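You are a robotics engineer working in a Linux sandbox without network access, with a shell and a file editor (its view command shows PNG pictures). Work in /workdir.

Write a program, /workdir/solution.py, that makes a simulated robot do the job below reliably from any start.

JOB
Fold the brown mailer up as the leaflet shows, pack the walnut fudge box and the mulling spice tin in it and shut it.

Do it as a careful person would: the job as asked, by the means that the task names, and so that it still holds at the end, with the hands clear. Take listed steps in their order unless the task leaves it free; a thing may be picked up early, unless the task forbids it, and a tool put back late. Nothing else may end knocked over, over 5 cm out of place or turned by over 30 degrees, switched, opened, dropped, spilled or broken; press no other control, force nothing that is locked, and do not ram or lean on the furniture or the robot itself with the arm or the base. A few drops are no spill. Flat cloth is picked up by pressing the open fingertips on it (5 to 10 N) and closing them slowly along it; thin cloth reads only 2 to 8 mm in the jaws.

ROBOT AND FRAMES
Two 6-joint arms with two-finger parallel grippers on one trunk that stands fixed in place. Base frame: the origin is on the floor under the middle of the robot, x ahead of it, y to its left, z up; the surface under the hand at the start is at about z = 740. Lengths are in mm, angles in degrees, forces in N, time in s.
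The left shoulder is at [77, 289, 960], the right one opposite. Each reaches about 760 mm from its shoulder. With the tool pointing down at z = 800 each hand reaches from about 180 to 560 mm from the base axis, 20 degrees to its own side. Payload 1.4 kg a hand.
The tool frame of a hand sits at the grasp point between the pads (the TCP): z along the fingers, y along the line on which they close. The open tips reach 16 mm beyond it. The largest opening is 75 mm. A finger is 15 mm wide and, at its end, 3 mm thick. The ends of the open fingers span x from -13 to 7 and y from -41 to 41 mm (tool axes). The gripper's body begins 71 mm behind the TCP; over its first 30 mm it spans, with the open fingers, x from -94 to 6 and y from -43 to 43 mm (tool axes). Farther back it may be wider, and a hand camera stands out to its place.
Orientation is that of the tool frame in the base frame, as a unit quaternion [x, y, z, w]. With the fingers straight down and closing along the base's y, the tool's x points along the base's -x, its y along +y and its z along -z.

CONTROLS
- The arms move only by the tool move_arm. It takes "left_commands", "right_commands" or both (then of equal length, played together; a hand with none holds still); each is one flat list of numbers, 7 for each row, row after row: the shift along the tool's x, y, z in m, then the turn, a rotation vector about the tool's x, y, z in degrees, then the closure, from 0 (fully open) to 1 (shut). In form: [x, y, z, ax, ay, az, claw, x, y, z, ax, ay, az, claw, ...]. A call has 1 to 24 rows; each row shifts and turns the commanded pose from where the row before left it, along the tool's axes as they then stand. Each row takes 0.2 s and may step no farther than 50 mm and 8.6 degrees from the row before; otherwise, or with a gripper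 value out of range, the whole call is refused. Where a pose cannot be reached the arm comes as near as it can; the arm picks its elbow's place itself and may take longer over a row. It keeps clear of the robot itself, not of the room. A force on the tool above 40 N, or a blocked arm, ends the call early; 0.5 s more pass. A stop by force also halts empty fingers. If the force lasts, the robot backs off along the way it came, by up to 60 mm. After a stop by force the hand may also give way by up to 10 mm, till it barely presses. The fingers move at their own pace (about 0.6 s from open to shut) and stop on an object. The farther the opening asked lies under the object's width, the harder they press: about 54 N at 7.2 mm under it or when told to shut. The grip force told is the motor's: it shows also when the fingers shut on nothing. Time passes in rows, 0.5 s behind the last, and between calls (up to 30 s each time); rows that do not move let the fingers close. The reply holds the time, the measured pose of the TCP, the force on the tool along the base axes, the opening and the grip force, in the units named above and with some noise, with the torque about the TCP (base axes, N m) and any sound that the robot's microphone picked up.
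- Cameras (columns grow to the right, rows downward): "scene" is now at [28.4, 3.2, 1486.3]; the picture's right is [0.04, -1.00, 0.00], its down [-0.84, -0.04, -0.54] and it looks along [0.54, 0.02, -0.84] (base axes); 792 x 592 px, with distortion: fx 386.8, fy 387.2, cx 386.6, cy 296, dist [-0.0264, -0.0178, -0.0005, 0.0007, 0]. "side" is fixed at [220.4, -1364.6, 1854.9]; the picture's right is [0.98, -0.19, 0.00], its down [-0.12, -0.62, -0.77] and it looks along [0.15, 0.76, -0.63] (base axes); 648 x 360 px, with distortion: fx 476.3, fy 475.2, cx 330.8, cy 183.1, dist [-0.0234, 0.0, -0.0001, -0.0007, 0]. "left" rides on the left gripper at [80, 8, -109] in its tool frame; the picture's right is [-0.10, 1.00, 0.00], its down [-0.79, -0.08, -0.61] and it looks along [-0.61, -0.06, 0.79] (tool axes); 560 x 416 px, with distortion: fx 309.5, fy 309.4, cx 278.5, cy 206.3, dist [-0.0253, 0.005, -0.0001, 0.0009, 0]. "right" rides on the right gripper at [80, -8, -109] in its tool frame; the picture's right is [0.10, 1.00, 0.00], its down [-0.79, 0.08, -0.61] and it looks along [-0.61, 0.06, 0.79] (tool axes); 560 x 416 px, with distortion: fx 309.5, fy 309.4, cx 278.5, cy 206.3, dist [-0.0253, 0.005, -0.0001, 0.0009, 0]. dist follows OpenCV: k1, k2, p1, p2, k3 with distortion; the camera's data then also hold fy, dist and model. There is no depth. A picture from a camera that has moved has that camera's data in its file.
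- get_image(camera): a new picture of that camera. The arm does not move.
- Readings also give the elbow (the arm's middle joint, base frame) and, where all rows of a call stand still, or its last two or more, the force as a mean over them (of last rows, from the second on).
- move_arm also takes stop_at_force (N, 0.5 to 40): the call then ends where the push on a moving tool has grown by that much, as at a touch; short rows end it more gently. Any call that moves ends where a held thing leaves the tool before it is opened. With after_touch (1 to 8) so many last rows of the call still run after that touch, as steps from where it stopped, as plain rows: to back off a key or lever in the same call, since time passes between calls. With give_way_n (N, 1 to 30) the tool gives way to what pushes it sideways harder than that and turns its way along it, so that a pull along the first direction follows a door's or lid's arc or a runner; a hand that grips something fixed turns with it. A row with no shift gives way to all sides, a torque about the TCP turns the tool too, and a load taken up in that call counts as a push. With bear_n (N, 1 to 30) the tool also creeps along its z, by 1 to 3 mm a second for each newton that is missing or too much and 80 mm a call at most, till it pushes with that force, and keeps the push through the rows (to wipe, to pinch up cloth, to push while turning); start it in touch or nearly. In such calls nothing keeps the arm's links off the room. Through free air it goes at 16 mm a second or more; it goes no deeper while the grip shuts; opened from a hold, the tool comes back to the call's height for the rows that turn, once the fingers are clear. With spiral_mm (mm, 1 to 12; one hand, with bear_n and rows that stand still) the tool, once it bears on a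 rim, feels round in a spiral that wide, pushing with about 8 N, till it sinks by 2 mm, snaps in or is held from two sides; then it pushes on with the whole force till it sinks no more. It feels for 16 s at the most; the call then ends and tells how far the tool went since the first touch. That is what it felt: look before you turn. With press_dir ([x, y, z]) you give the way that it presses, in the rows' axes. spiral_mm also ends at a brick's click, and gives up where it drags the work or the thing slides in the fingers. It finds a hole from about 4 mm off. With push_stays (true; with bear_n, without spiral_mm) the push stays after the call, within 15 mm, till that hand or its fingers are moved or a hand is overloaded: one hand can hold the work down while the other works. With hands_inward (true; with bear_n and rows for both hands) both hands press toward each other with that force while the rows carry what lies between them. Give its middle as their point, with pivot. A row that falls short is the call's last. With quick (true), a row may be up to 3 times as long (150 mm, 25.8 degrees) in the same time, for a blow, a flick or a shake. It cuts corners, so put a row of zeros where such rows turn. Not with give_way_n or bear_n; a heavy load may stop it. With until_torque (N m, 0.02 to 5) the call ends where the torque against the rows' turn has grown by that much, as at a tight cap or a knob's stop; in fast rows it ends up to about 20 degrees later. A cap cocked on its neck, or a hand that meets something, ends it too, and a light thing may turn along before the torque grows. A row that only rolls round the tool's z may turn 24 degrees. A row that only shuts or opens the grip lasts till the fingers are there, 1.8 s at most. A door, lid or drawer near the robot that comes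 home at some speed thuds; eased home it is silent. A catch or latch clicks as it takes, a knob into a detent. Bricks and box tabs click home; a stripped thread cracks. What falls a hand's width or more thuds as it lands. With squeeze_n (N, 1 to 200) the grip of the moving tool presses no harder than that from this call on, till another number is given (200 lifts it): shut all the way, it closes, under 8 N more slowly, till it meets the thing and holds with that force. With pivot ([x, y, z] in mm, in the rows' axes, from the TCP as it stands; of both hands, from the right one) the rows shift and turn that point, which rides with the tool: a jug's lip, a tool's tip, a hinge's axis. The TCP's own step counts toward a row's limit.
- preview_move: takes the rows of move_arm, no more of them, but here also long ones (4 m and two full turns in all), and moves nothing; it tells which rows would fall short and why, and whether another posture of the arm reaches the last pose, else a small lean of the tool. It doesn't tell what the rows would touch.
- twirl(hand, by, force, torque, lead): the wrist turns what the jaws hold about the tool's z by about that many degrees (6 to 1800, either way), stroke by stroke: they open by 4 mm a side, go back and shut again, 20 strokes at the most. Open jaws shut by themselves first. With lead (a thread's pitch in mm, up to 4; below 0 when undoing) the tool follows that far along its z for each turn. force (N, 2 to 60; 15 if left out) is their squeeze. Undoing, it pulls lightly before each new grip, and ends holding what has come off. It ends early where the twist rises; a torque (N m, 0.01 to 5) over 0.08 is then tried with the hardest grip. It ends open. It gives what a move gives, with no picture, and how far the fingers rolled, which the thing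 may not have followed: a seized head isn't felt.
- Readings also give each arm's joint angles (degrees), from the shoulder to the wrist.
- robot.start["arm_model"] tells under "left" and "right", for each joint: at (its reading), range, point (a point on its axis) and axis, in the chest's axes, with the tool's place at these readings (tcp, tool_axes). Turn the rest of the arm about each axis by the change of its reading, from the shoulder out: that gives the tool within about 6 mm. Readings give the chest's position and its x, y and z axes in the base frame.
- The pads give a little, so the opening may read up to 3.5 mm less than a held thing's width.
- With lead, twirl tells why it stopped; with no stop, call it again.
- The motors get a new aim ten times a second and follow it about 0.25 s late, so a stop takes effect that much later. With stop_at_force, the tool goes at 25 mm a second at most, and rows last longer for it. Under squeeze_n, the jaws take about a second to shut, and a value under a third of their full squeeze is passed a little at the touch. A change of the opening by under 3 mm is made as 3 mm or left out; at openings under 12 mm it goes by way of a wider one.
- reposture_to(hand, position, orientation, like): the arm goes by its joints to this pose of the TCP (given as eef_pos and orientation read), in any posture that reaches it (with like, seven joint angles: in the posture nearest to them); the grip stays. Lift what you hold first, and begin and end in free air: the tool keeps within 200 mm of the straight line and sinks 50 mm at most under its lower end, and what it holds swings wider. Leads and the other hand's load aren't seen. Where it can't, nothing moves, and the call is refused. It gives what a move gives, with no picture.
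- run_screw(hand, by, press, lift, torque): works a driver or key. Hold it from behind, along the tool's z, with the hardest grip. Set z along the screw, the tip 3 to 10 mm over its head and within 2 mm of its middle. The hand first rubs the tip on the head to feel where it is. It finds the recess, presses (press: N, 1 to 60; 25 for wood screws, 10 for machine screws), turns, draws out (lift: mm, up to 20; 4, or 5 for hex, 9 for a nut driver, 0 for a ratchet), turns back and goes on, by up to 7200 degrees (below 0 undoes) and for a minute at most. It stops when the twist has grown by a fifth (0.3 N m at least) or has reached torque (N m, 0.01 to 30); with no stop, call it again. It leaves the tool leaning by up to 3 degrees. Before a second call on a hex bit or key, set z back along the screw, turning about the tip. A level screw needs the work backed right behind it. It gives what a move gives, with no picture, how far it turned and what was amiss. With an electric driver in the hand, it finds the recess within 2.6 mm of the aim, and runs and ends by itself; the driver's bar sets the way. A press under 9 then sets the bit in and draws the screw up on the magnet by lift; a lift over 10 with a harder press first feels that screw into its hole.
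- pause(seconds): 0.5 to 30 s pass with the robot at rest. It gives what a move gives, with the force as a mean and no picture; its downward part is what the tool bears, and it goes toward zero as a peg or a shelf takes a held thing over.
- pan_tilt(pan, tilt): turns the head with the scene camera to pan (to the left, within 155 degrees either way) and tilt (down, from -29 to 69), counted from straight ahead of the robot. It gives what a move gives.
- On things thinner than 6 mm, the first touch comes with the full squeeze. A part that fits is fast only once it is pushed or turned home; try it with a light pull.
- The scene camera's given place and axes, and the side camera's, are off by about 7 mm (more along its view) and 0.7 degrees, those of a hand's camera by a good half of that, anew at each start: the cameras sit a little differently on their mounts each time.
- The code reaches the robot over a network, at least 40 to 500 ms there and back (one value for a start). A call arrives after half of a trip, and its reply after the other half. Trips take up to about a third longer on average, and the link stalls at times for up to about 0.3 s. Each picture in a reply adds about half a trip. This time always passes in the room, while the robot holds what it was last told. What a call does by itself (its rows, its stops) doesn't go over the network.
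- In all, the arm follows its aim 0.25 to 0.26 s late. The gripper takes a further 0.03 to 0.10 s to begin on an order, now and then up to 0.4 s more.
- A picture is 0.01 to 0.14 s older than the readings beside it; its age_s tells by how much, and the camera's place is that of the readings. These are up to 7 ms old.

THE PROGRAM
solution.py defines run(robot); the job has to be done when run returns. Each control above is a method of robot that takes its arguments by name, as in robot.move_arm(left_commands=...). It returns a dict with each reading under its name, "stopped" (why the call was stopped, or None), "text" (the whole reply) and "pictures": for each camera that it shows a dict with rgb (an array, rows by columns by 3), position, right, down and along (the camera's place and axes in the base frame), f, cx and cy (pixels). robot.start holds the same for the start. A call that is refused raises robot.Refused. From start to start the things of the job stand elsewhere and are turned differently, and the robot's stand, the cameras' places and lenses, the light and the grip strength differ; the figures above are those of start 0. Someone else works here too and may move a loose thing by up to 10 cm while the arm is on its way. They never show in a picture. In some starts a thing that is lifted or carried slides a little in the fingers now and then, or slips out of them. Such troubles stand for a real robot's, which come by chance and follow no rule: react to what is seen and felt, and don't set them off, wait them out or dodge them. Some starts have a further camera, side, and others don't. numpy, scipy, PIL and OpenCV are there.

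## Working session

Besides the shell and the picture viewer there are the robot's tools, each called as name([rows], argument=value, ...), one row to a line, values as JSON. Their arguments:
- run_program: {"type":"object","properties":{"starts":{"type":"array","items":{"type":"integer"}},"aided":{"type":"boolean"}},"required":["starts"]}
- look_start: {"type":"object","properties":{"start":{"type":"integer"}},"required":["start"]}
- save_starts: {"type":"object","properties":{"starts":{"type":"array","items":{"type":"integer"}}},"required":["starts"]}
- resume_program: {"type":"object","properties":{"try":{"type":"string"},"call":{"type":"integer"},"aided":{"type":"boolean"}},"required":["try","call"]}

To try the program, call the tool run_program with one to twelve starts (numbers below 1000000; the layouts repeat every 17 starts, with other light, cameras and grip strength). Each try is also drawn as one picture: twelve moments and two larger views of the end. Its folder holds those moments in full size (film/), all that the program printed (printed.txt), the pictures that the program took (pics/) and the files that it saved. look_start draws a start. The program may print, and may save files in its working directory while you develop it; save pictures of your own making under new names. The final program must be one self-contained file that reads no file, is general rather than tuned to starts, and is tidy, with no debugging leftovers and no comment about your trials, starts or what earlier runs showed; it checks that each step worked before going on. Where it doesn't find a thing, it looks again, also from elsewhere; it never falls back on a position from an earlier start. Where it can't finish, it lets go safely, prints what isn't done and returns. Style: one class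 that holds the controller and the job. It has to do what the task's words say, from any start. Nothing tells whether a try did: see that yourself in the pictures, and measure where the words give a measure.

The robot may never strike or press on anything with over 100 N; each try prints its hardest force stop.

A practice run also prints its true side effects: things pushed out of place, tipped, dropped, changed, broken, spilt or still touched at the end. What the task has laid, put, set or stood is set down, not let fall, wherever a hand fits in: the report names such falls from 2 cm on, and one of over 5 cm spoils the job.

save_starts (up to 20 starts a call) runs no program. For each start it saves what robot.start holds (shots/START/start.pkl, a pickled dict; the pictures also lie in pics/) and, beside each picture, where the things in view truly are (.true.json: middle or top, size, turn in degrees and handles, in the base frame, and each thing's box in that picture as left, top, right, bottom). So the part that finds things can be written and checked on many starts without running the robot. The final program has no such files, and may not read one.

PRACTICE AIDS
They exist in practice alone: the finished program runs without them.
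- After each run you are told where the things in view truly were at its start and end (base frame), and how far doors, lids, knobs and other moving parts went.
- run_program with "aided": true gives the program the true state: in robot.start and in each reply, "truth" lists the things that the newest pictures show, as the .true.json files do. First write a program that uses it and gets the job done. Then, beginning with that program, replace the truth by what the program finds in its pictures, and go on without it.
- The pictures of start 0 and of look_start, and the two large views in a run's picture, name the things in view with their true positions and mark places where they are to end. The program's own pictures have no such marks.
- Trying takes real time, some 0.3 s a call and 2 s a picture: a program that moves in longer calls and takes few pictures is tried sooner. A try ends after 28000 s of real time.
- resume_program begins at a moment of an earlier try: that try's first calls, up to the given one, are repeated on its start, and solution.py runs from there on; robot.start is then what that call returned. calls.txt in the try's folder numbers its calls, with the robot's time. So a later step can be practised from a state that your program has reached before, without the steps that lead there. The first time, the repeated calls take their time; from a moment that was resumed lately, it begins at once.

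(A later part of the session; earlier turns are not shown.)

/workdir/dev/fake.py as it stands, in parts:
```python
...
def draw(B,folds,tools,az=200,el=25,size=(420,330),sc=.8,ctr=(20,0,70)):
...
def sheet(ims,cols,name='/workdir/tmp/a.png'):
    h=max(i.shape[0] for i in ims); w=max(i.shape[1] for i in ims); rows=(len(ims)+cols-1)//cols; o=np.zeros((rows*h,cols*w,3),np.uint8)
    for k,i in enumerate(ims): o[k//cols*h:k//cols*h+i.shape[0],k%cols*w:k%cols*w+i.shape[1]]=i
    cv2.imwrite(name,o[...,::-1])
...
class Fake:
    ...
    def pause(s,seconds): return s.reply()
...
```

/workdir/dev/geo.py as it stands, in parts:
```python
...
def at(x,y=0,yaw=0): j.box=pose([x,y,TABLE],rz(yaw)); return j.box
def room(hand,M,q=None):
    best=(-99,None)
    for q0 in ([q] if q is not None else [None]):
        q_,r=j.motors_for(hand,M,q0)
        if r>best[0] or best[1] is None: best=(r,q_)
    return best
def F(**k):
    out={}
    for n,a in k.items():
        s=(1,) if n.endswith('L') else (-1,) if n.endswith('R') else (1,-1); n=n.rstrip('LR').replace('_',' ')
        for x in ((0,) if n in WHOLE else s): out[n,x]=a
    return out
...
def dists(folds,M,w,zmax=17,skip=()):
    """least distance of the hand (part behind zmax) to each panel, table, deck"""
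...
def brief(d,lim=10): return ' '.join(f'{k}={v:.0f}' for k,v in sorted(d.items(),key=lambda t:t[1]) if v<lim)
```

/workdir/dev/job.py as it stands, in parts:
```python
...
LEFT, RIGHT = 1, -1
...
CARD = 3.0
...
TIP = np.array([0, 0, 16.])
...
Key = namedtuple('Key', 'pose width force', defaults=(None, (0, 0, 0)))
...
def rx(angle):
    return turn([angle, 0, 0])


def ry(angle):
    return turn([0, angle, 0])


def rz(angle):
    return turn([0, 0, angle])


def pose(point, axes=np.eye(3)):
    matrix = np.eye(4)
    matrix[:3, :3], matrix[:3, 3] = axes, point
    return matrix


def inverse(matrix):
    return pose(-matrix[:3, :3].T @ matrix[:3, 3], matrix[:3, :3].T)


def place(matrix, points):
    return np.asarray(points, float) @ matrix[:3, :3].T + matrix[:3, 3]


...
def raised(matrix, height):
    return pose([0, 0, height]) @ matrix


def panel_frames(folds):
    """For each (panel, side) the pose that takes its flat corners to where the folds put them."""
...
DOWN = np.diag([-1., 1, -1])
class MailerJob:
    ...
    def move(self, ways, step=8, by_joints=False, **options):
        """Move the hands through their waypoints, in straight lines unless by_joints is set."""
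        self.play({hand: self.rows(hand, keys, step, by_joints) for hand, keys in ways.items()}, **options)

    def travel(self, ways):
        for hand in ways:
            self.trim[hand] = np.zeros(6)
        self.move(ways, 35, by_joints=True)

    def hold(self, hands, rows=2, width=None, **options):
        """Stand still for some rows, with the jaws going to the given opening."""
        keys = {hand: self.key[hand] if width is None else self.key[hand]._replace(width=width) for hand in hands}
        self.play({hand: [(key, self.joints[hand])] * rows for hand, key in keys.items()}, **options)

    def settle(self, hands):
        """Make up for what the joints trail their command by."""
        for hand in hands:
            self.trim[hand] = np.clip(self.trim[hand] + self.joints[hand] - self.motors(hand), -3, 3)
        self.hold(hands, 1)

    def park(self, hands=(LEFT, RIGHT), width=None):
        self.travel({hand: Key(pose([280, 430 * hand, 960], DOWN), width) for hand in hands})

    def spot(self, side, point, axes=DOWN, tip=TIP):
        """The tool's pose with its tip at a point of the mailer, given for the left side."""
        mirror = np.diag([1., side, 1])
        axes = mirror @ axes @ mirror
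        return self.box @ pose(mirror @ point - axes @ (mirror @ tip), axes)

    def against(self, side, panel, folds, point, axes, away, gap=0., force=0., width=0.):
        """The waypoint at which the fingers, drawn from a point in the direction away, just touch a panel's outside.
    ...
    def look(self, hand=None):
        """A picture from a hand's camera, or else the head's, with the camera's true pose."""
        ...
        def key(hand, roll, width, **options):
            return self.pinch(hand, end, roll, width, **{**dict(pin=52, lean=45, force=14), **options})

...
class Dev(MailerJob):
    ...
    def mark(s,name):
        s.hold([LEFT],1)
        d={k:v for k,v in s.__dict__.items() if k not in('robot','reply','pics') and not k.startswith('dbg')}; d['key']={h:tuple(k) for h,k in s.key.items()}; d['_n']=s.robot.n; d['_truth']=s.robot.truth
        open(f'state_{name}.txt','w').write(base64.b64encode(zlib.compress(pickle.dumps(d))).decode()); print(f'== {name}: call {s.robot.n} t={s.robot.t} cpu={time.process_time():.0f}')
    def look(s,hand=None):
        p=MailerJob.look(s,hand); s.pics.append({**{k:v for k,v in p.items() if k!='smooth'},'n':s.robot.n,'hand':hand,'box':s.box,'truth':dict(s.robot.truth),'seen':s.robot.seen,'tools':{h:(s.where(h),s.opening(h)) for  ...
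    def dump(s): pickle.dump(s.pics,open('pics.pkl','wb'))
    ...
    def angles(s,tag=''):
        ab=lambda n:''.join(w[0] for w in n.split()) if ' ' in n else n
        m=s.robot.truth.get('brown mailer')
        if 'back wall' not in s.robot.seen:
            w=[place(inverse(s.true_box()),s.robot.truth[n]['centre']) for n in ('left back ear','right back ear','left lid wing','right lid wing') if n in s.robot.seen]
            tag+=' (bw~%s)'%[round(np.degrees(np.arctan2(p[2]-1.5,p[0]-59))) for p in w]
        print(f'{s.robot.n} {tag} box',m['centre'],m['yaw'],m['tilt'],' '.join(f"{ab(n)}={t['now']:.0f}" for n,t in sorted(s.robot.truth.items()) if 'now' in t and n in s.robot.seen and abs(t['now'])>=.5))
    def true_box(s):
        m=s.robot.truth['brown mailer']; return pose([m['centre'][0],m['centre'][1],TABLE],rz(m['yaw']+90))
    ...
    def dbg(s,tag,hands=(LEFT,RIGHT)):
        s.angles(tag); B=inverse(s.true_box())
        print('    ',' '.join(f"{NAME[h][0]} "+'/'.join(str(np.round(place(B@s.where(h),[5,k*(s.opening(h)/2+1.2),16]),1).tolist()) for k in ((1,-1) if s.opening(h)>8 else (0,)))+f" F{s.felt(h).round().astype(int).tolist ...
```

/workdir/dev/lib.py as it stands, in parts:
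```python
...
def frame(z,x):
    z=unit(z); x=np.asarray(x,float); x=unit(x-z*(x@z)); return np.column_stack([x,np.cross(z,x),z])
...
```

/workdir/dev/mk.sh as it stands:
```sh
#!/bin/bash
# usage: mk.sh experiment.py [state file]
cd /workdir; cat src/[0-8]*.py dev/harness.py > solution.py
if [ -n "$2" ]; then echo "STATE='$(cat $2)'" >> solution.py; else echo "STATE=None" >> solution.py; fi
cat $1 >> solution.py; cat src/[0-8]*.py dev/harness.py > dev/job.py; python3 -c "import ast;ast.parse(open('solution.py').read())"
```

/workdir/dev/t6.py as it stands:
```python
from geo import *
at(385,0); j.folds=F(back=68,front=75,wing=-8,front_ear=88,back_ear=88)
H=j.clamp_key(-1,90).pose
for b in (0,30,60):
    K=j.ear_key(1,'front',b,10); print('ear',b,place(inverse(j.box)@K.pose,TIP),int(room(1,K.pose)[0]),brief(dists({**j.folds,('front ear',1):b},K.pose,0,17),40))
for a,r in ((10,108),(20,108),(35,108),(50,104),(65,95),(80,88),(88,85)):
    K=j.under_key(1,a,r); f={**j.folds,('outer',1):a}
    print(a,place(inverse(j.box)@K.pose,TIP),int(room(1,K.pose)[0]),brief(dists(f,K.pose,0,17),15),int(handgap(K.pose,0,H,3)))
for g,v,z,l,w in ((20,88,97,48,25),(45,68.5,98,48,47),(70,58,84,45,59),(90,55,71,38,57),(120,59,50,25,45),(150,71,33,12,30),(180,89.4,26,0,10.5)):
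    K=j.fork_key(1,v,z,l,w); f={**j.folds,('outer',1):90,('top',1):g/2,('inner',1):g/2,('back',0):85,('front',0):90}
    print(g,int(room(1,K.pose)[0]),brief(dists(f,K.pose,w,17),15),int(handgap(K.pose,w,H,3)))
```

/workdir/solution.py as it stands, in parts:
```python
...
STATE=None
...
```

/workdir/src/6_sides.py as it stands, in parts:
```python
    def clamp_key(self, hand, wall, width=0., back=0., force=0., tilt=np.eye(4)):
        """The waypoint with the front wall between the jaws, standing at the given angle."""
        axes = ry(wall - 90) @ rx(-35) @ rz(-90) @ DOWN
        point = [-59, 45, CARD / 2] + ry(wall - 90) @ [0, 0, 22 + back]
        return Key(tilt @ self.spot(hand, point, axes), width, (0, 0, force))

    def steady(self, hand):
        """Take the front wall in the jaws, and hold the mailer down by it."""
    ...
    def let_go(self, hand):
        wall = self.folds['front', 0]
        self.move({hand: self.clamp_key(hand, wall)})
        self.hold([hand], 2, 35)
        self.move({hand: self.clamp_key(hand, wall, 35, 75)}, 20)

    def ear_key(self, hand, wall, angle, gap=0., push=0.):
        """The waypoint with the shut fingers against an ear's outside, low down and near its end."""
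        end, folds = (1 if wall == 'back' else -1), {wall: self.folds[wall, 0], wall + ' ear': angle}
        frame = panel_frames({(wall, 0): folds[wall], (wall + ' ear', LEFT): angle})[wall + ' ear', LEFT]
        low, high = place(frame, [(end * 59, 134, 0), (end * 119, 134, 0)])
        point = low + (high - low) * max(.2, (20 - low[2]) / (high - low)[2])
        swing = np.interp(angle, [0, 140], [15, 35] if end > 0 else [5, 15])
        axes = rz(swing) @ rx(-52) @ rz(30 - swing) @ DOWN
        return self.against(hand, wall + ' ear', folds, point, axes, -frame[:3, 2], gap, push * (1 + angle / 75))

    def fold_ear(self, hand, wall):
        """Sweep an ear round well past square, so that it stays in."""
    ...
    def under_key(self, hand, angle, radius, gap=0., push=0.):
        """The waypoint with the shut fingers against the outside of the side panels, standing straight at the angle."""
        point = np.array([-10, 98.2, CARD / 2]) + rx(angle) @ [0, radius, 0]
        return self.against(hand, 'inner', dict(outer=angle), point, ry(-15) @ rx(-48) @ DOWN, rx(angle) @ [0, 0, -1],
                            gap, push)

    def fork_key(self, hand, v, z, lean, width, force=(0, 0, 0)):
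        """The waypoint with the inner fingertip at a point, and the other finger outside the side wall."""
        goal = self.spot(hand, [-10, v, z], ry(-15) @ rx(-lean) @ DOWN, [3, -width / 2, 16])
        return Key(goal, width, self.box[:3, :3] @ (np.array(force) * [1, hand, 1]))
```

```bash
cd /workdir; python3 - <<'E'
s=open('src/6_sides.py').read()
s=s.replace("""        swing = np.interp(angle, [0, 140], [15, 35] if end > 0 else [5, 15])
        axes = rz(swing) @ rx(-52) @ rz(30 - swing) @ DOWN
""","""        swing = np.interp(angle, [0, 140], [15, 35] if end > 0 else [12, 15])
        axes = rz(swing) @ rx(-52) @ rz(30 - swing if end > 0 else 5) @ DOWN
""")
s=s.replace("goal = self.spot(hand, [-10, v, z], ry(-15) @ rx(-lean) @ DOWN","goal = self.spot(hand, [-10, v, z], ry(-21) @ rx(-lean) @ DOWN")
s+='''
    def raise_side(self, hand):
        """Tip the mailer to get the fingers under a side's panels, and stand those upright."""
        wall, axes = self.folds['front', 0], ry(-15) @ rx(-48) @ DOWN
        edge = self.box @ pose([0, -227 * hand, 0])
        tilt = edge @ pose([0, 0, 1], rx(4 * hand)) @ inverse(edge)
        self.travel({hand: [Key(self.spot(hand, [-10, 250, 80], axes), 0), self.spot(hand, [-10, 245, 20], axes)]})
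        self.move({-hand: [self.clamp_key(-hand, wall), self.clamp_key(-hand, wall, tilt=tilt)],
                   hand: self.spot(hand, [-10, 240, 6], axes)}, 5)
        self.dbg('tilt')
        self.move({hand: self.spot(hand, [-10, 210, 6], axes)}, 10)
        self.move({-hand: [self.clamp_key(-hand, wall), self.clamp_key(-hand, wall, force=10)]}, 5)
        self.dbg('under')
        for a, r in (20, 108), (35, 108), (50, 104), (65, 95), (80, 88), (88, 85):
            self.move({hand: self.under_key(hand, a, r, push=1.5)}, 12)
            self.dbg('side%d' % a, [hand])

    def roll_side(self, hand):
        self.move({-hand: self.clamp_key(-hand, 90, force=10)}, 5)
        self.dbg('upright')
        for v, z, lean, width in (88, 97, 48, 25), (68.5, 98, 48, 47), (58, 84, 45, 59), (55, 71, 38, 57), (59, 50, 25, 45), (71, 33, 12, 30), (84, 27, 3, 16):
            self.move({hand: self.fork_key(hand, v, z, lean, width)}, 7, squeeze_n=30)
            self.dbg('fork', [hand])
        self.move({hand: self.fork_key(hand, 89.4, 26, 0, 10.5)._replace(width=0)}, 2)
        self.hold([hand], 3)
        self.dbg('shut')
'''
open('src/6_sides.py','w').write(s)
E
cat > dev/e18.py <<'E'
def run(robot):
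    j=Dev(robot,STATE); h=LEFT
    j.raise_side(h); j.look(); j.look(-h); j.mark('up'); j.roll_side(h); j.look(); j.look(-h); j.look(h); j.mark('rolled')
    j.hold([h],2,35); j.move({h:raised(j.key[h].pose,70)},15); j.dbg('off'); j.look(h); j.dump()
E
dev/mk.sh dev/e18.py runs/037_start9/state_e1.txt; python3 dev/fake.py 9 | tail -3; cd dev; python3 t6.py | cut -c1-150
```

```text
== rolled: call 171 t=30.4 cpu=1
173 off box [401.0, -30.0, 741.0] -97.0 0 bw=64 fw=74 lbe=87 lfe=90 liw=0 llw=-6 lwt=1 riw=1 rlw=-11 rwt=1
     l [-16.0,113.9,95.3]/[-15.3,76.5,95.3] F[0,0,0] w35 g5 r [-70.3,-61.1,23.0] F[0,0,0] w0 g5
ear 0 [-91.3 134.   13.1] 28 front earL=7 table=11 deck=18 innerL=23 outerL=23 topL=25
ear 30 [-58.1 137.3  16.5] 35 front earL=9 outerL=11 table=14 topL=19 innerL=21
ear 60 [-36.  126.2  20.1] 39 front earL=10 outerL=15 table=18
10 [-10.  209.6  -8.3] 38 table=-11 innerL=0 247
20 [-10.  206.9  18.7] 38 innerL=0 241
35 [-10. 194.  53.] 38 innerL=0 215
50 [-10.  170.6  76.5] 39 innerL=-1 185
65 [-10.  141.7  86. ] 41 innerL=-8 155
80 [-10.  116.9  87.6] 42 innerL=-8 131
88 [-10.  104.4  86.3] 43 innerL=-8 topL=12 120
20 45 innerL=-9 topL=9 outerL=14 101
45 46 innerL=-9 outerL=0 topL=0 wingL=11 back earL=15 83
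70 46 innerL=-9 outerL=0 back earL=1 front earL=8 wingL=8 topL=11 81
90 46 innerL=-9 outerL=0 back earL=2 wingL=3 front earL=6 lid=12 topL=14 80
120 48 innerL=-9 outerL=0 front earL=1 back earL=6 wingL=8 lid=11 topL=12 70
150 52 innerL=-9 outerL=1 front earL=2 back earL=8 topL=8 lid=12 wingL=13 60
180 58 innerL=-8 outerL=-8 topL=1 front earL=1 back earL=7 lid=12 wingL=12 49
```

resume_program(try="037_start9", call=144, aided=true)

```text
start 9: the program ran to its end; ended at 359 s after 31 calls; force stops 0; side effects: gift box front is still touched; gift box left inner is still touched; picture: runs/038_start9/film.png
truly, at the start (base frame, mm): brown mailer middle [405.0, -68.0, 741.0], turned -94.0 degrees; walnut fudge box middle [436.0, 265.0, 750.0], turned -119.0 degrees; brown mailer inside top [409.0, -68.0, 743.0], turned -94.0 degrees; mulling spice tin middle [462.0, -382.0, 749.0], turned -77.0 degrees; brown mailer right outer wall middle [396.0, -198.0, 741.0], turned to -0.0 degrees (shut 90.0, open 0.0); brown mailer right front ear middle [307.0, -183.0, 741.0], turned to -0.0 degrees (shut 90.0, open 0.0); brown mailer right wall top middle [393.0, -233.0, 741.0], turned to 0.0 degrees (shut 90.0, open 0.0); brown mailer right inner wall middle [391.0, -267.0, 741.0], turned to 0.0 degrees (shut 90.0, open 0.0); brown mailer front wall middle [315.0, -62.0, 741.0], turned to 0.0 degrees (shut 90.0, open 0.0); brown mailer right back ear middle [485.0, -195.0, 741.0], turned to 0.0 degrees (shut 90.0, open 0.0); brown mailer back wall middle [495.0, -74.0, 741.0], turned to -0.0 degrees (shut 90.0, open 0.0); brown mailer right lid wing middle [577.0, -191.0, 741.0], turned to 0.0 degrees (shut 90.0, open 0.0); brown mailer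 left front ear middle [324.0, 59.0, 741.0], turned to -0.0 degrees (shut 90.0, open 0.0); brown mailer left outer wall middle [414.0, 61.0, 741.0], turned to -0.0 degrees (shut 90.0, open 0.0); brown mailer lid middle [584.0, -81.0, 741.0], turned to -0.0 degrees (shut 90.0, open 0.0); brown mailer left back ear middle [502.0, 47.0, 741.0], turned to 0.0 degrees (shut 90.0, open 0.0)
truly, at the end (base frame, mm): brown mailer middle [390.0, -38.0, 743.0], turned -97.0 degrees; walnut fudge box middle [363.0, 387.0, 750.0], turned -180.0 degrees; brown mailer inside top [394.0, -38.0, 744.0], turned -97.0 degrees; mulling spice tin middle [361.0, -391.0, 749.0], turned 0.0 degrees; brown mailer left inner wall middle [403.0, 70.0, 817.0], turned to 65.1 degrees (shut 90.0, open 0.0); brown mailer front wall middle [333.0, -30.0, 774.0], turned to 92.0 degrees (shut 90.0, open 0.0); brown mailer left wall top middle [406.0, 95.0, 797.0], turned to 26.3 degrees (shut 90.0, open 0.0); brown mailer right front ear middle [318.0, -151.0, 774.0], turned to 0.3 degrees (shut 90.0, open 0.0); brown mailer left front ear middle [370.0, 61.0, 771.0], turned to 89.5 degrees (shut 90.0, open 0.0); brown mailer left outer wall middle [404.0, 77.0, 768.0], turned to 56.6 degrees (shut 90.0, open 0.0); brown mailer left back ear middle [450.0, 52.0, 780.0], turned to 86.7 degrees (shut 90.0, open 0.0); brown mailer right outer wall middle [374.0, -167.0, 745.0], turned to 0.7 degrees (shut 90.0, open 0.0); brown mailer left lid wing middle [517.0, 59.0, 849.0], turned to -6.0 degrees (shut 90.0, open 0.0); brown mailer right wall top middle [370.0, -201.0, 746.0], turned to 1.2 degrees (shut 90.0, open 0.0); brown mailer back wall middle [462.0, -46.0, 771.0], turned to 64.2 degrees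 (shut 90.0, open 0.0); brown mailer right back ear middle [447.0, -167.0, 771.0], turned to -0.2 degrees (shut 90.0, open 0.0)
truly, parts that move: brown mailer right outer wall turns from 90 (shut) to 0 (open) degrees: -0 at the start, -0 to 2 on the way, 0.7 at the end; brown mailer right front ear turns from 90 (shut) to 0 (open) degrees: -0 at the start, -0 to 0.3 on the way, 0.3 at the end; brown mailer right wall top turns from 90 (shut) to 0 (open) degrees: 0 at the start, 0 to 1.2 on the way, 1.2 at the end; brown mailer right inner wall turns from 90 (shut) to 0 (open) degrees: 0 at the start, 0 to 1.1 on the way, 1.1 at the end; brown mailer front wall turns from 90 (shut) to 0 (open) degrees: 0 at the start, 0 to 92 on the way, 92 at the end; brown mailer right back ear turns from 90 (shut) to 0 (open) degrees: 0 at the start, -0.2 to 0 on the way, -0.2 at the end; brown mailer back wall turns from 90 (shut) to 0 (open) degrees: -0 at the start, -0 to 66.1 on the way, 64.2 at the end; brown mailer right lid wing turns from 90 (shut) to 0 (open) degrees: 0 at the start, -11 to 0 on the way, -11 at the end
.0, 742.0] -96.0 0 bw=64 fw=74 lbe=87 lfe=90 liw=9 llw=-6 low=39 lwt=10 row=1 rwt=1
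     l [-12.5,174.2,71.2] F[2,2,-1] w0 g0
152 side65 box [400.0, -31.0, 742.0] -96.0 0 bw=64 fw=74 lbe=87 lfe=90 liw=6 llw=-6 low=58 lwt=7 row=1 rwt=1
     l [-14.1,145.0,81.3] F[4,2,-2] w0 g0
153 side80 box [400.0, -31.0, 741.0] -96.0 0 bw=64 fw=74 lbe=87 lfe=90 liw=4 llw=-6 low=75 lwt=5 row=1 rwt=1
     l [-14.9,119.5,83.6] F[3,1,-1] w0 g0
154 side88 box [400.0, -31.0, 741.0] -96.0 0 bw=64 fw=74 lbe=87 lfe=90 liw=4 llw=-6 low=84 lwt=5 row=1 rwt=1
     l [-15.3,106.9,82.6] F[1,2,0] w0 g0
== up: call 157 t=339.7 cpu=1
158 upright box [398.0, -34.0, 741.0] -97.0 0 bw=64 fw=89 lbe=87 lfe=90 liw=3 llw=-6 low=82 lwt=4 riw=1 row=1
     l [-15.7,109.8,82.6] F[0,1,0] w0 g0 r [-57.2,-47.1,23.0] F[-2,-1,3] w2 g30
159 fork box [398.0, -34.0, 741.0] -97.0 0 bw=64 fw=89 lbe=91 lfe=90 liw=4 llw=-6 low=90 lwt=6 riw=1 row=1
     l [-5.8,113.4,72.8]/[-13.6,94.7,91.5] F[-2,1,1] w25 g0
160 fork box [398.0, -34.0, 741.0] -97.0 0 bw=64 fw=89 lbe=93 lfe=90 liw=12 llw=-6 low=90 lwt=27 riw=1 row=1
     l [0.8,110.1,59.3]/[-13.1,76.6,92.4] F[-4,4,1] w47 g0
161 fork box [398.0, -34.0, 741.0] -97.0 0 bw=64 fw=89 lbe=99 lfe=90 liw=13 llw=-6 low=90 lwt=52 row=1
     l [3.2,105.9,42.8]/[-13.8,63.1,83.1] F[0,3,2] w59 g0
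162 fork box [398.0, -35.0, 741.0] -97.0 0 bw=64 fw=89 lbe=98 lfe=94 liw=35 llw=-6 low=90 lwt=52 row=1
     l [1.6,106.3,36.3]/[-13.2,59.0,72.1] F[0,4,5] w59 g0
163 fork box [398.0, -35.0, 741.0] -97.0 0 bw=64 fw=89 lbe=94 lfe=92 liw=83 llw=-6 low=90 lwt=32 row=1
     l [-1.2,100.6,34.5]/[-9.6,58.2,54.7] F[0,3,8] w45 g1
164 fork box [398.0, -35.0, 741.0] -97.0 0 bw=64 fw=89 lbe=92 lfe=101 liw=101 llw=-6 low=91 lwt=22 row=1
     l [-3.7,99.4,35.2]/[-7.4,60.2,45.9] F[-4,10,28] w38 g26
165 fork box [398.0, -35.0, 741.0] -97.0 0 bw=64 fw=89 lbe=92 lfe=103 liw=104 llw=-6 low=91 lwt=19 row=1
     l [-6.8,101.0,35.4]/[-8.4,62.2,40.6] F[-8,10,33] w37 g26
167 shut box [398.0, -35.0, 741.0] -97.0 0 bw=64 fw=89 lbe=92 lfe=105 liw=106 llw=-6 low=91 lwt=18 row=1
     l [-8.2,101.4,36.0]/[-9.2,62.7,39.8] F[-7,8,35] w36 g29 r [-56.8,-47.4,22.6] F[0,0,4] w2 g31
== rolled: call 171 t=354.6 cpu=1
  [173] stopped in row 5 (left hand): the held thing left the tool; the commanded pose is now the measured one
174 off box [390.0, -38.0, 743.0] -97.0 1 bw=64 fw=92 lbe=87 lfe=90 liw=65 llw=-6 low=57 lwt=26 row=1 rwt=1
     l [-6.1,123.1,95.5]/[-5.7,87.1,95.4] F[0,0,0] w34 g0 r [-56.6,-46.3,25.1] F[1,1,0] w2 g30
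```

```bash
cd /workdir; head -24 runs/038_start9/printed.txt; ls runs/038_start9/pics; cat > dev/sheet.py <<'E'
import sys,glob,cv2,numpy as np
d=sys.argv[1]; fs=sorted(glob.glob(f'/workdir/runs/{d}*/pics/*.png')); sel=[fs[int(i)] for i in sys.argv[3:]] or fs; cols=int(sys.argv[2])
ims=[]
for f in sel:
    im=cv2.imread(f)
    if 'scene' in f: im=cv2.resize(im[130:130+277,210:210+373],(560,416),interpolation=cv2.INTER_CUBIC)
    im=cv2.resize(im,(560,416)); im=(255*(im/255.)**.8).astype(np.uint8); cv2.putText(im,f.split('/')[-1][:-4],(5,15),0,.5,(0,255,255),1); ims.append(im)
while len(ims)%cols: ims.append(ims[0]*0)
cv2.imwrite('/workdir/tmp/a.png',np.vstack([np.hstack(ims[i:i+cols]) for i in range(0,len(ims),cols)]))
E
python3 dev/sheet.py 038 3
```

```text
146 tilt box [399.0, -30.0, 753.0] -96.0 5 bw=64 fw=71 lbe=87 lfe=90 liw=0 lwt=1 riw=1 row=2 rwt=1
     l [-9.7,242.6,2.1] F[1,2,2] w0 g0 r [-63.1,-50.0,33.7] F[1,1,0] w2 g30
148 under box [399.0, -31.0, 742.0] -96.0 0 bw=64 fw=74 lbe=87 lfe=90 liw=3 low=7 lwt=4 riw=1 row=1 rwt=1
     l [-6.6,217.3,1.6] F[1,8,5] w0 g0 r [-61.8,-46.0,22.0] F[-5,-4,16] w2 g30
149 side20 box [400.0, -31.0, 742.0] -96.0 0 bw=64 fw=74 lbe=87 lfe=90 liw=8 low=7 lwt=9 riw=1 row=1 rwt=1
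     l [-7.4,214.1,12.2] F[2,5,0] w0 g0
150 side35 box [400.0, -31.0, 742.0] -96.0 0 bw=64 fw=74 lbe=87 lfe=90 liw=12 low=19 lwt=13 riw=1 row=1 rwt=1
     l [-8.4,199.7,46.2] F[1,2,1] w0 g0
151 side50 box [400.0, -31.0, 742.0] -96.0 0 bw=64 fw=74 lbe=87 lfe=90 liw=9 llw=-6 low=39 lwt=10 row=1 rwt=1
     l [-12.5,174.2,71.2] F[2,2,-1] w0 g0
152 side65 box [400.0, -31.0, 742.0] -96.0 0 bw=64 fw=74 lbe=87 lfe=90 liw=6 llw=-6 low=58 lwt=7 row=1 rwt=1
     l [-14.1,145.0,81.3] F[4,2,-2] w0 g0
153 side80 box [400.0, -31.0, 741.0] -96.0 0 bw=64 fw=74 lbe=87 lfe=90 liw=4 llw=-6 low=75 lwt=5 row=1 rwt=1
     l [-14.9,119.5,83.6] F[3,1,-1] w0 g0
154 side88 box [400.0, -31.0, 741.0] -96.0 0 bw=64 fw=74 lbe=87 lfe=90 liw=4 llw=-6 low=84 lwt=5 row=1 rwt=1
     l [-15.3,106.9,82.6] F[1,2,0] w0 g0
== up: call 157 t=339.7 cpu=1
158 upright box [398.0, -34.0, 741.0] -97.0 0 bw=64 fw=89 lbe=87 lfe=90 liw=3 llw=-6 low=82 lwt=4 riw=1 row=1
     l [-15.7,109.8,82.6] F[0,1,0] w0 g0 r [-57.2,-47.1,23.0] F[-2,-1,3] w2 g30
159 fork box [398.0, -34.0, 741.0] -97.0 0 bw=64 fw=89 lbe=91 lfe=90 liw=4 llw=-6 low=90 lwt=6 riw=1 row=1
     l [-5.8,113.4,72.8]/[-13.6,94.7,91.5] F[-2,1,1] w25 g0
160 fork box [398.0, -34.0, 741.0] -97.0 0 bw=64 fw=89 lbe=93 lfe=90 liw=12 llw=-6 low=90 lwt=27 riw=1 row=1
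     l [0.8,110.1,59.3]/[-13.1,76.6,92.4] F[-4,4,1] w47 g0
161 fork box [398.0, -34.0, 741.0] -97.0 0 bw=64 fw=89 lbe=99 lfe=90 liw=13 llw=-6 low=90 lwt=52 row=1
195_scene.json
195_scene.png
196_right.json
196_right.png
208_scene.json
208_scene.png
209_right.json
209_right.png
210_left.json
210_left.png
215_left.json
215_left.png
```

View /workdir/tmp/a.png

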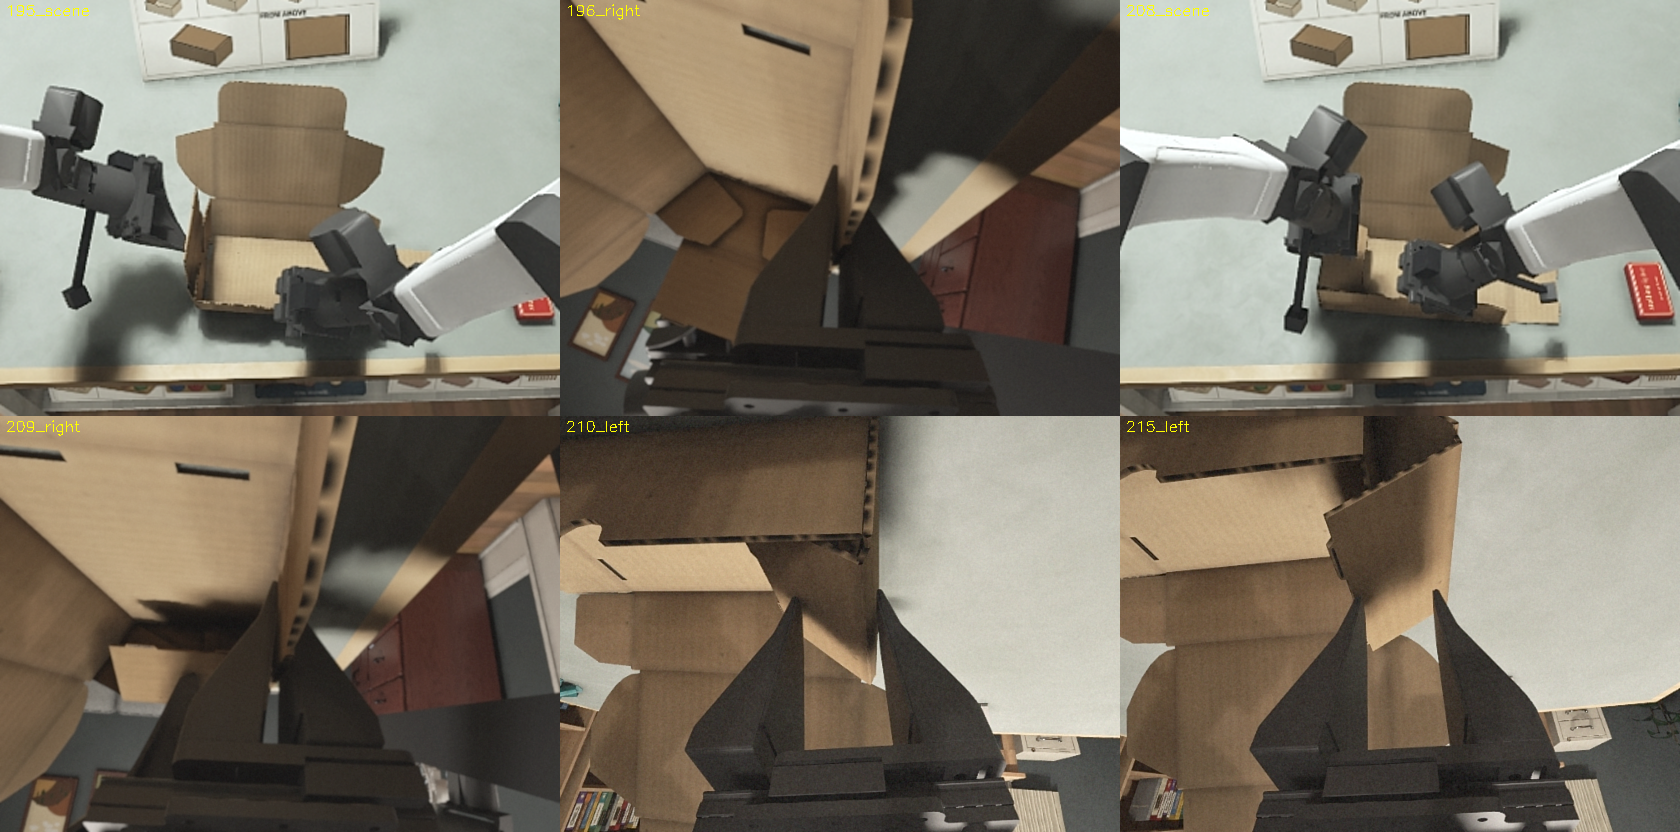

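```bash
cd /workdir
python3 - <<'E'
s=open('src/6_sides.py').read()
s+='''
    def back_key(self, hand, angle, gap=0., push=0.):
        """The waypoint with the shut fingers, coming from the side, against the back wall's outside."""
        normal = ry(-angle) @ [0, 0, -1]
        point = np.array([59, 84, CARD / 2]) + ry(-angle) @ [36, 0, 0]
        return self.against(hand, 'back', dict(back=angle), point, rx(-58) @ DOWN, normal, gap, push)

    def right_back(self, hand):
        wall = self.folds['back', 0]
        start = self.back_key(hand, wall, 8)
        aside = lambda key, v, z: key._replace(pose=self.box @ pose([0, v * hand, z]) @ inverse(self.box) @ key.pose)
        self.travel({hand: [aside(start, 90, 40), aside(start, 45, 5)]})
        self.move({hand: start}, 12)
        self.dbg('behind', [hand])
        self.move({hand: [self.back_key(hand, angle, push=(angle - wall) / 4) for angle in np.linspace(wall, 95, 6)]}, 5)
        self.dbg('pushed')
        self.robot.pause(seconds=3)
        self.move({hand: [self.back_key(hand, 88, 0, 2), self.back_key(hand, 80, 1), self.back_key(hand, 72, 3)]}, 2)
        self.dbg('loose', [hand])
        self.move({hand: aside(self.key[hand], 70, 5)}, 15)
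        self.dbg('away', [hand])
'''
open('src/6_sides.py','w').write(s)
E
cat > dev/t7.py <<'E'
from geo import *
at(400,-30,-6); j.folds=F(back=64,front=75,wing=-8,front_ear=88,back_ear=88)
for a,g,b in ((64,8,64),(64,0,64),(78,0,78),(92,0,92),(72,3,78)):
    K=j.back_key(1,a,g); f={**j.folds,('back',0):b}
    print(a,place(inverse(j.box)@K.pose,TIP),int(room(1,K.pose)[0]),brief(dists(f,K.pose,0,17),20))
E
cat > dev/e19.py <<'E'
def run(robot):
    j=Dev(robot,STATE); h=LEFT; j.folds['back',0]=64
    j.right_back(h); j.move({h:raised(j.key[h].pose,30)},15)
    j.move({-h:j.clamp_key(-h,90,force=10)},3); j.robot.pause(seconds=2); j.move({-h:j.clamp_key(-h,80,force=5)},3); j.hold([-h],3,25); j.dbg('front loose'); j.hold([-h],3,0); j.move({-h:j.clamp_key(-h,75,force=10)}); j.mark('re')
E
dev/mk.sh dev/e19.py runs/037_start9/state_e1.txt; python3 dev/fake.py 9 | tail -1; cd dev; python3 t7.py | cut -c1-150
```

```text
== re: call 158 t=23.0 cpu=1
64 [93. 84. 25.] 30 wingL=-9 back=7 back earL=8 lid=19
64 [85.8 84.  28.5] 30 wingL=-9 back=-0 back earL=1 lid=17
78 [76.3 84.  34.6] 30 wingL=-9 back=-0 back earL=1 lid=16
92 [64.7 84.  37.7] 30 back=-8 wingL=-8 back earL=1 lid=15
72 [83.4 84.  31.4] 30 wingL=-9 back=7 back earL=9 lid=19
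```

```bash
cd /workdir; cat > dev/t8.py <<'E'
from geo import *
ims=[]
for x in (375,400):
  at(x,0,0)
  for pitch in (40,45,50):
    for th,z in ((70,27),(90,10)):
        f=F(back=th,front=max(th,75),wing=-8,front_ear=90,back_ear=90)
        M=j.spot(1,[25,95,z],ry(-pitch)@DOWN,TIP+[5.5,0,0]); r,q=room(1,M)
        print(x,pitch,th,int(r),q.round(),brief(dists(f,M,4,17),25))
        if x==375: ims.append(draw(j.box,f,[(M,4)],az=90,el=0,sc=1.3,ctr=(-10,0,100)))
sheet(ims,3)
E
cd dev; python3 t8.py
```

```text
375 40 70 45 [ 38.  26. 129.  -9. 113.  31.] back earL=0 front earL=15
375 40 90 45 [ 38.  30. 130. -13. 113.  31.] lid=-8 wingL=0 back earL=0 front earL=2 floor=7 outerL=7 table=10
375 45 70 41 [ 40.  26. 134. -17. 117.  31.] back earL=0 front earL=11
375 45 90 40 [ 40.  30. 134. -21. 117.  31.] back earL=0 front earL=1 floor=7 outerL=7 table=10 lid=10 wingL=10 front=20
375 50 70 37 [ 42.  27. 138. -26. 120.  30.] back earL=0 front earL=6
375 50 90 37 [ 42.  31. 138. -30. 120.  30.] front earL=0 back earL=0 floor=7 outerL=7 table=10 front=11 wingL=21
400 40 70 50 [ 36.  29. 124.  -8. 112.  29.] back earL=0 front earL=15
400 40 90 50 [ 36.  32. 125. -12. 112.  29.] lid=-8 wingL=0 back earL=0 front earL=2 floor=7 outerL=7 table=10
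400 45 70 45 [ 37.  29. 129. -17. 115.  28.] back earL=0 front earL=11
400 45 90 45 [ 37.  32. 129. -20. 115.  28.] back earL=0 front earL=1 floor=7 outerL=7 table=10 lid=10 wingL=10 front=20
400 50 70 41 [ 39.  29. 133. -26. 118.  28.] back earL=0 front earL=6
400 50 90 41 [ 39.  33. 133. -29. 118.  28.] front earL=0 back earL=0 floor=7 outerL=7 table=10 front=11 wingL=21
```

View /workdir/tmp/a.png

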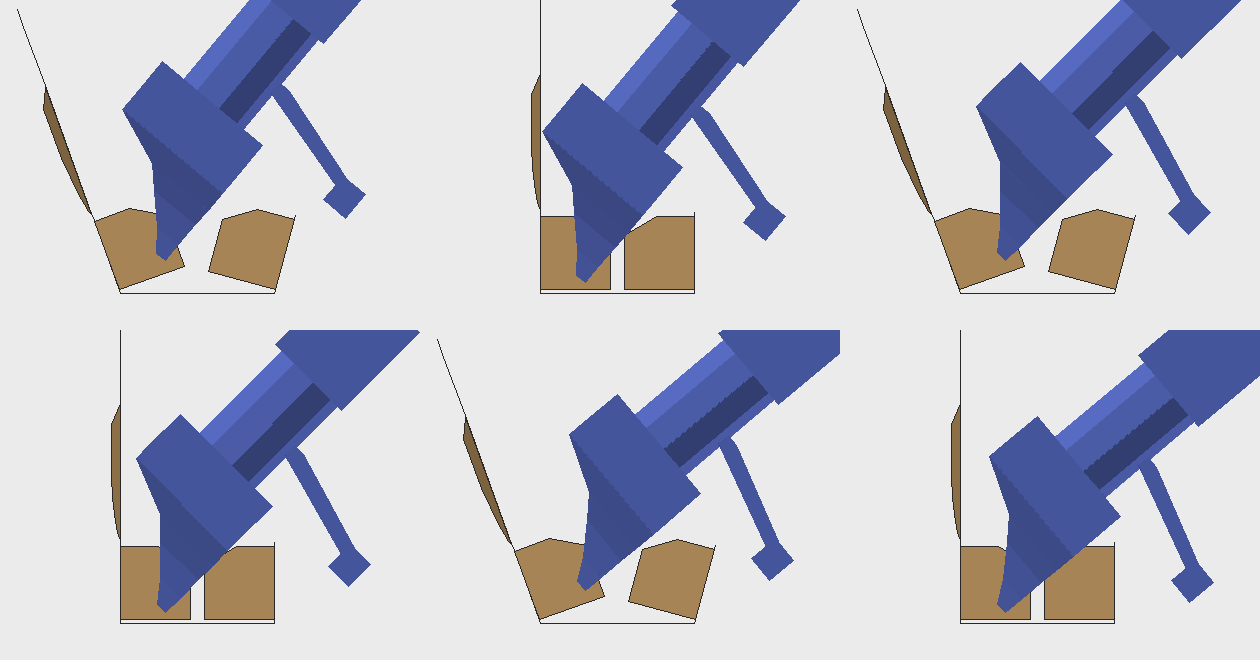

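```bash
cd /workdir; python3 - <<'E'
s=open('src/6_sides.py').read()
i=s.index("    def back_key"); s=s[:i]
s+='''    def ear_clamp(self, hand, wall, width=0., back=0., force=(0, 0, 0), tilt=np.eye(4)):
        """The waypoint with a back ear between the jaws, with the back wall at the given angle."""
        axes = ry(45 - wall) @ DOWN if wall > 70 else ry(-25) @ DOWN
        point = np.array([59, 95, CARD / 2]) + ry(-wall) @ [20, 0, 33] - axes[:, 2] * back
        return Key(tilt @ self.spot(hand, point, axes, TIP + [2, 0, 0]), width, self.box[:3, :3] @ force)

    def prop_back(self, hand):
        """Take a back ear in the jaws, and hold the back wall upright and the mailer down by it."""
        wall = self.folds['back', 0]
        self.travel({hand: [self.ear_clamp(hand, wall, 35, 110), self.ear_clamp(hand, wall, 35, 50)]})
        self.move({hand: self.ear_clamp(hand, wall, 35)}, 15)
        self.settle([hand])
        self.hold([hand], 3, 0, squeeze_n=40)
        self.dbg('clamped', [hand])
        self.move({hand: [self.ear_clamp(hand, angle, force=(0, 0, force))
                          for angle, force in zip(np.linspace(wall, 91, 5)[1:], (4, 7, 9, 11))]}, 3)
        self.dbg('propped', [hand])
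'''
s=s.replace('''        wall, axes = self.folds['front', 0], ry(-15) @ rx(-48) @ DOWN
''','''        axes, held = ry(-15) @ rx(-48) @ DOWN, self.key[-hand]
''')
s=s.replace("self.move({-hand: [self.clamp_key(-hand, wall), self.clamp_key(-hand, wall, tilt=tilt)],","self.move({-hand: [held.pose, tilt @ held.pose],")
s=s.replace("self.move({-hand: [self.clamp_key(-hand, wall), self.clamp_key(-hand, wall, force=10)]}, 5)","self.move({-hand: [held.pose, held]}, 5)")
s=s.replace("""        self.move({-hand: self.clamp_key(-hand, 90, force=10)}, 5)
        self.dbg('upright')
""","")
s=s.replace("ry(-21) @ rx(-lean)","ry(-25) @ rx(-lean)")
s=s.replace("""        for a, r in (20, 108), (35, 108), (50, 104), (65, 95), (80, 88), (88, 85):
            self.move({hand: self.under_key(hand, a, r, push=1.5)}, 12)
            self.dbg('side%d' % a, [hand])
""","""        stages = (20, 108), (35, 108), (50, 104), (65, 95), (80, 88), (88, 85)
        self.move({hand: [self.under_key(hand, angle, radius, push=1.5) for angle, radius in stages]}, 12)
        self.dbg('side', [hand])
""")
open('src/6_sides.py','w').write(s)
E
cat > dev/e19.py <<'E'
def run(robot):
    j=Dev(robot,STATE); h=RIGHT; j.folds['back',0]=64
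    j.let_go(h); j.park([h]); j.box=j.true_box(); j.steady(-h)
    for wall in ('back','front'): j.fold_ear(h,wall)
    j.let_go(-h); j.park(); j.look(); j.angles('free'); j.box=j.true_box(); j.mark('ears')
    j.prop_back(-h); j.mark('prop')
    j.raise_side(h); j.mark('up'); j.roll_side(h); j.look(); j.look(-h); j.look(h); j.mark('rolled'); j.dump()
E
dev/mk.sh dev/e19.py runs/037_start9/state_e1.txt; python3 dev/fake.py 9 | tail -1
```

```text
== rolled: call 193 t=85.9 cpu=1
```

resume_program(try="037_start9", call=144, aided=true)

```text
start 9: the program crashed; ended at 359 s after 15 calls; force stops 0; side effects: gift box front is still touched; picture: runs/039_start9/film.png
truly, at the start (base frame, mm): brown mailer middle [405.0, -68.0, 741.0], turned -94.0 degrees; walnut fudge box middle [436.0, 265.0, 750.0], turned -119.0 degrees; brown mailer inside top [409.0, -68.0, 743.0], turned -94.0 degrees; mulling spice tin middle [462.0, -382.0, 749.0], turned -77.0 degrees; brown mailer right outer wall middle [396.0, -198.0, 741.0], turned to -0.0 degrees (shut 90.0, open 0.0); brown mailer right front ear middle [307.0, -183.0, 741.0], turned to -0.0 degrees (shut 90.0, open 0.0); brown mailer right wall top middle [393.0, -233.0, 741.0], turned to 0.0 degrees (shut 90.0, open 0.0); brown mailer right inner wall middle [391.0, -267.0, 741.0], turned to 0.0 degrees (shut 90.0, open 0.0); brown mailer front wall middle [315.0, -62.0, 741.0], turned to 0.0 degrees (shut 90.0, open 0.0); brown mailer right back ear middle [485.0, -195.0, 741.0], turned to 0.0 degrees (shut 90.0, open 0.0); brown mailer back wall middle [495.0, -74.0, 741.0], turned to -0.0 degrees (shut 90.0, open 0.0); brown mailer right lid wing middle [577.0, -191.0, 741.0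], turned to 0.0 degrees (shut 90.0, open 0.0); brown mailer left front ear middle [324.0, 59.0, 741.0], turned to -0.0 degrees (shut 90.0, open 0.0); brown mailer left outer wall middle [414.0, 61.0, 741.0], turned to -0.0 degrees (shut 90.0, open 0.0); brown mailer lid middle [584.0, -81.0, 741.0], turned to -0.0 degrees (shut 90.0, open 0.0); brown mailer left back ear middle [502.0, 47.0, 741.0], turned to 0.0 degrees (shut 90.0, open 0.0)
truly, at the end (base frame, mm): brown mailer middle [402.0, -29.0, 742.0], turned -96.0 degrees; walnut fudge box middle [363.0, 387.0, 750.0], turned -180.0 degrees; brown mailer inside top [406.0, -29.0, 743.0], turned -96.0 degrees; mulling spice tin middle [361.0, -391.0, 749.0], turned 0.0 degrees; brown mailer left front ear middle [371.0, 70.0, 778.0], turned to 89.5 degrees (shut 90.0, open 0.0); brown mailer front wall middle [335.0, -22.0, 772.0], turned to 74.6 degrees (shut 90.0, open 0.0); brown mailer right front ear middle [323.0, -143.0, 771.0], turned to 0.3 degrees (shut 90.0, open 0.0); brown mailer left outer wall middle [416.0, 100.0, 742.0], turned to 0.1 degrees (shut 90.0, open 0.0); brown mailer right inner wall middle [382.0, -227.0, 743.0], turned to 1.1 degrees (shut 90.0, open 0.0); brown mailer right wall top middle [386.0, -193.0, 742.0], turned to 1.2 degrees (shut 90.0, open 0.0); brown mailer left back ear middle [461.0, 62.0, 780.0], turned to 86.8 degrees (shut 90.0, open 0.0); brown mailer right outer wall middle [389.0, -158.0, 742.0], turned to 0.2 degrees (shut 90.0, open 0.0); brown mailer left wall top middle [419.0, 135.0, 742.0], turned to 1.1 degrees (shut 90.0, open 0.0); brown mailer back wall middle [475.0, -36.0, 770.0], turned to 63.1 degrees (shut 90.0, open 0.0); brown mailer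 left inner wall middle [423.0, 169.0, 743.0], turned to 0.5 degrees (shut 90.0, open 0.0); brown mailer right back ear middle [442.0, -129.0, 780.0], turned to 89.3 degrees (shut 90.0, open 0.0)
truly, parts that move: brown mailer right outer wall turns from 90 (shut) to 0 (open) degrees: -0 at the start, -0 to 0.2 on the way, 0.2 at the end; brown mailer right front ear turns from 90 (shut) to 0 (open) degrees: -0 at the start, -0 to 0.3 on the way, 0.3 at the end; brown mailer right wall top turns from 90 (shut) to 0 (open) degrees: 0 at the start, 0 to 1.2 on the way, 1.2 at the end; brown mailer right inner wall turns from 90 (shut) to 0 (open) degrees: 0 at the start, 0 to 1.1 on the way, 1.1 at the end; brown mailer front wall turns from 90 (shut) to 0 (open) degrees: 0 at the start, 0 to 75.1 on the way, 74.6 at the end; brown mailer right back ear turns from 90 (shut) to 0 (open) degrees: 0 at the start, -0.2 to 159 on the way, 89.3 at the end; brown mailer back wall turns from 90 (shut) to 0 (open) degrees: -0 at the start, -0 to 63.9 on the way, 63.1 at the end; brown mailer right lid wing turns from 90 (shut) to 0 (open) degrees: 0 at the start, -11 to 0 on the way, -11 at the end
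156 ear box [402.0, -29.0, 742.0] -96.0 0 bw=63 fw=75 lbe=87 lfe=90 lwt=1 rbe=159 rlw=-11 rwt=1
     r [45.6,-59.9,20.2] F[-3,-2,1] w0 g2
158 loose box [402.0, -29.0, 742.0] -96.0 0 bw=63 fw=75 lbe=87 lfe=90 lwt=1 rbe=89 riw=1 rlw=-11 rwt=1
     r [39.8,-175.6,65.8] F[1,-1,-2] w0 g2
  [159] right hand out of reach, approached as far as the arm can: row 8 (row 8: the arm would meet the robot's body; short by 4.0 mm and 0.0 degrees)
Traceback (most recent call last):
  File "solution.py", line 815, in run
    for wall in ('back','front'): j.fold_ear(h,wall)
                                  ~~~~~~~~~~^^^^^^^^
  File "solution.py", line 700, in fold_ear
    self.travel({hand: [outside._replace(pose=raised(outside.pose, 60)), outside]})
    ~~~~~~~~~~~^^^^^^^^^^^^^^^^^^^^^^^^^^^^^^^^^^^^^^^^^^^^^^^^^^^^^^^^^^^^^^^^^^^^
  File "solution.py", line 346, in travel
    self.move(ways, 35, by_joints=True)
    ~~~~~~~~~^^^^^^^^^^^^^^^^^^^^^^^^^^
  File "solution.py", line 341, in move
    self.play({hand: self.rows(hand, keys, step, by_joints) for hand, keys in ways.items()}, **options)
    ~~~~~~~~~^^^^^^^^^^^^^^^^^^^^^^^^^^^^^^^^^^^^^^^^^^^^^^^^^^^^^^^^^^^^^^^^^^^^^^^^^^^^^^^^^^^^^^^^^^
  File "solution.py", line 309, in play
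    raise Stuck(f"a move was cut short ({self.reply['stopped'] or 'out of reach'})")
<run_path>.Stuck: a move was cut short (out of reach)
```

```bash
cd /workdir; cat > dev/t9.py <<'E'
from geo import *
at(402,-29,-6); j.folds=F(back=64,front=75)
for sw,sp in ((25,5),(12,5)):
    hand=-1; wall='front'; angle=0
    folds={wall:75,wall+' ear':0}; frame=panel_frames({(wall,0):75})['front ear',1]
    low,high=place(frame,[(-59,134,0),(-119,134,0)]); point=low+(high-low)*max(.2,(20-low[2])/(high-low)[2])
    K=j.against(hand,'front ear',folds,point,rz(sw)@rx(-52)@rz(sp)@DOWN,-frame[:3,2],10)
    M=j.box@pose([0,45*hand,25])@inverse(j.box)@K.pose
    for dz in (60,30,0):
        M2=raised(M,dz); print(sw,dz,'cam',place(M2,[80,-8,-109]).round(),'rail',place(M2,[6,52,-66]).round(),place(M2,[6,-52,-100]).round(),'wrist',place(M2,[-44,0,-230]).round(),room(hand,M2)[1].round())
E
cd dev; python3 t9.py; grep -n -i "deck\|body" *.py | head
```

```text
25 60 cam [ 178. -242.  916.] rail [ 280. -225.  931.] [ 225. -298.  871.] wrist [ 234. -389.  988.] [-13.   4. 156.  -1.  41.  33.]
25 30 cam [ 178. -242.  886.] rail [ 280. -225.  901.] [ 225. -298.  841.] wrist [ 234. -389.  958.] [-13.  13. 158. -12.  41.  33.]
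25 0 cam [ 178. -242.  856.] rail [ 280. -225.  871.] [ 225. -298.  811.] wrist [ 234. -389.  928.] [-13.  24. 158. -23.  41.  33.]
12 60 cam [ 185. -267.  914.] rail [ 281. -228.  930.] [ 244. -311.  869.] wrist [ 273. -398.  987.] [-12.  12. 145.  16.  38.  14.]
12 30 cam [ 185. -267.  884.] rail [ 281. -228.  900.] [ 244. -311.  839.] wrist [ 273. -398.  957.] [-12.  19. 146.   8.  38.  14.]
12 0 cam [ 185. -267.  854.] rail [ 281. -228.  870.] [ 244. -311.  809.] wrist [ 273. -398.  927.] [-12.  27. 147.  -1.  38.  14.]
fake.py:37:    rec('table',W[:,2]-TABLE); rec('deck',np.maximum(W[:,0]-152,W[:,2]-895)-10)
geo.py:24:    """least distance of the hand (part behind zmax) to each panel, table, deck"""
geo.py:25:    P=cloud(w); P=P[P[:,2]<zmax]; W=place(M,P); out={'table':W[:,2].min()-TABLE,'deck':(np.maximum(W[:,0]-152,W[:,2]-895)-10).min()}
```

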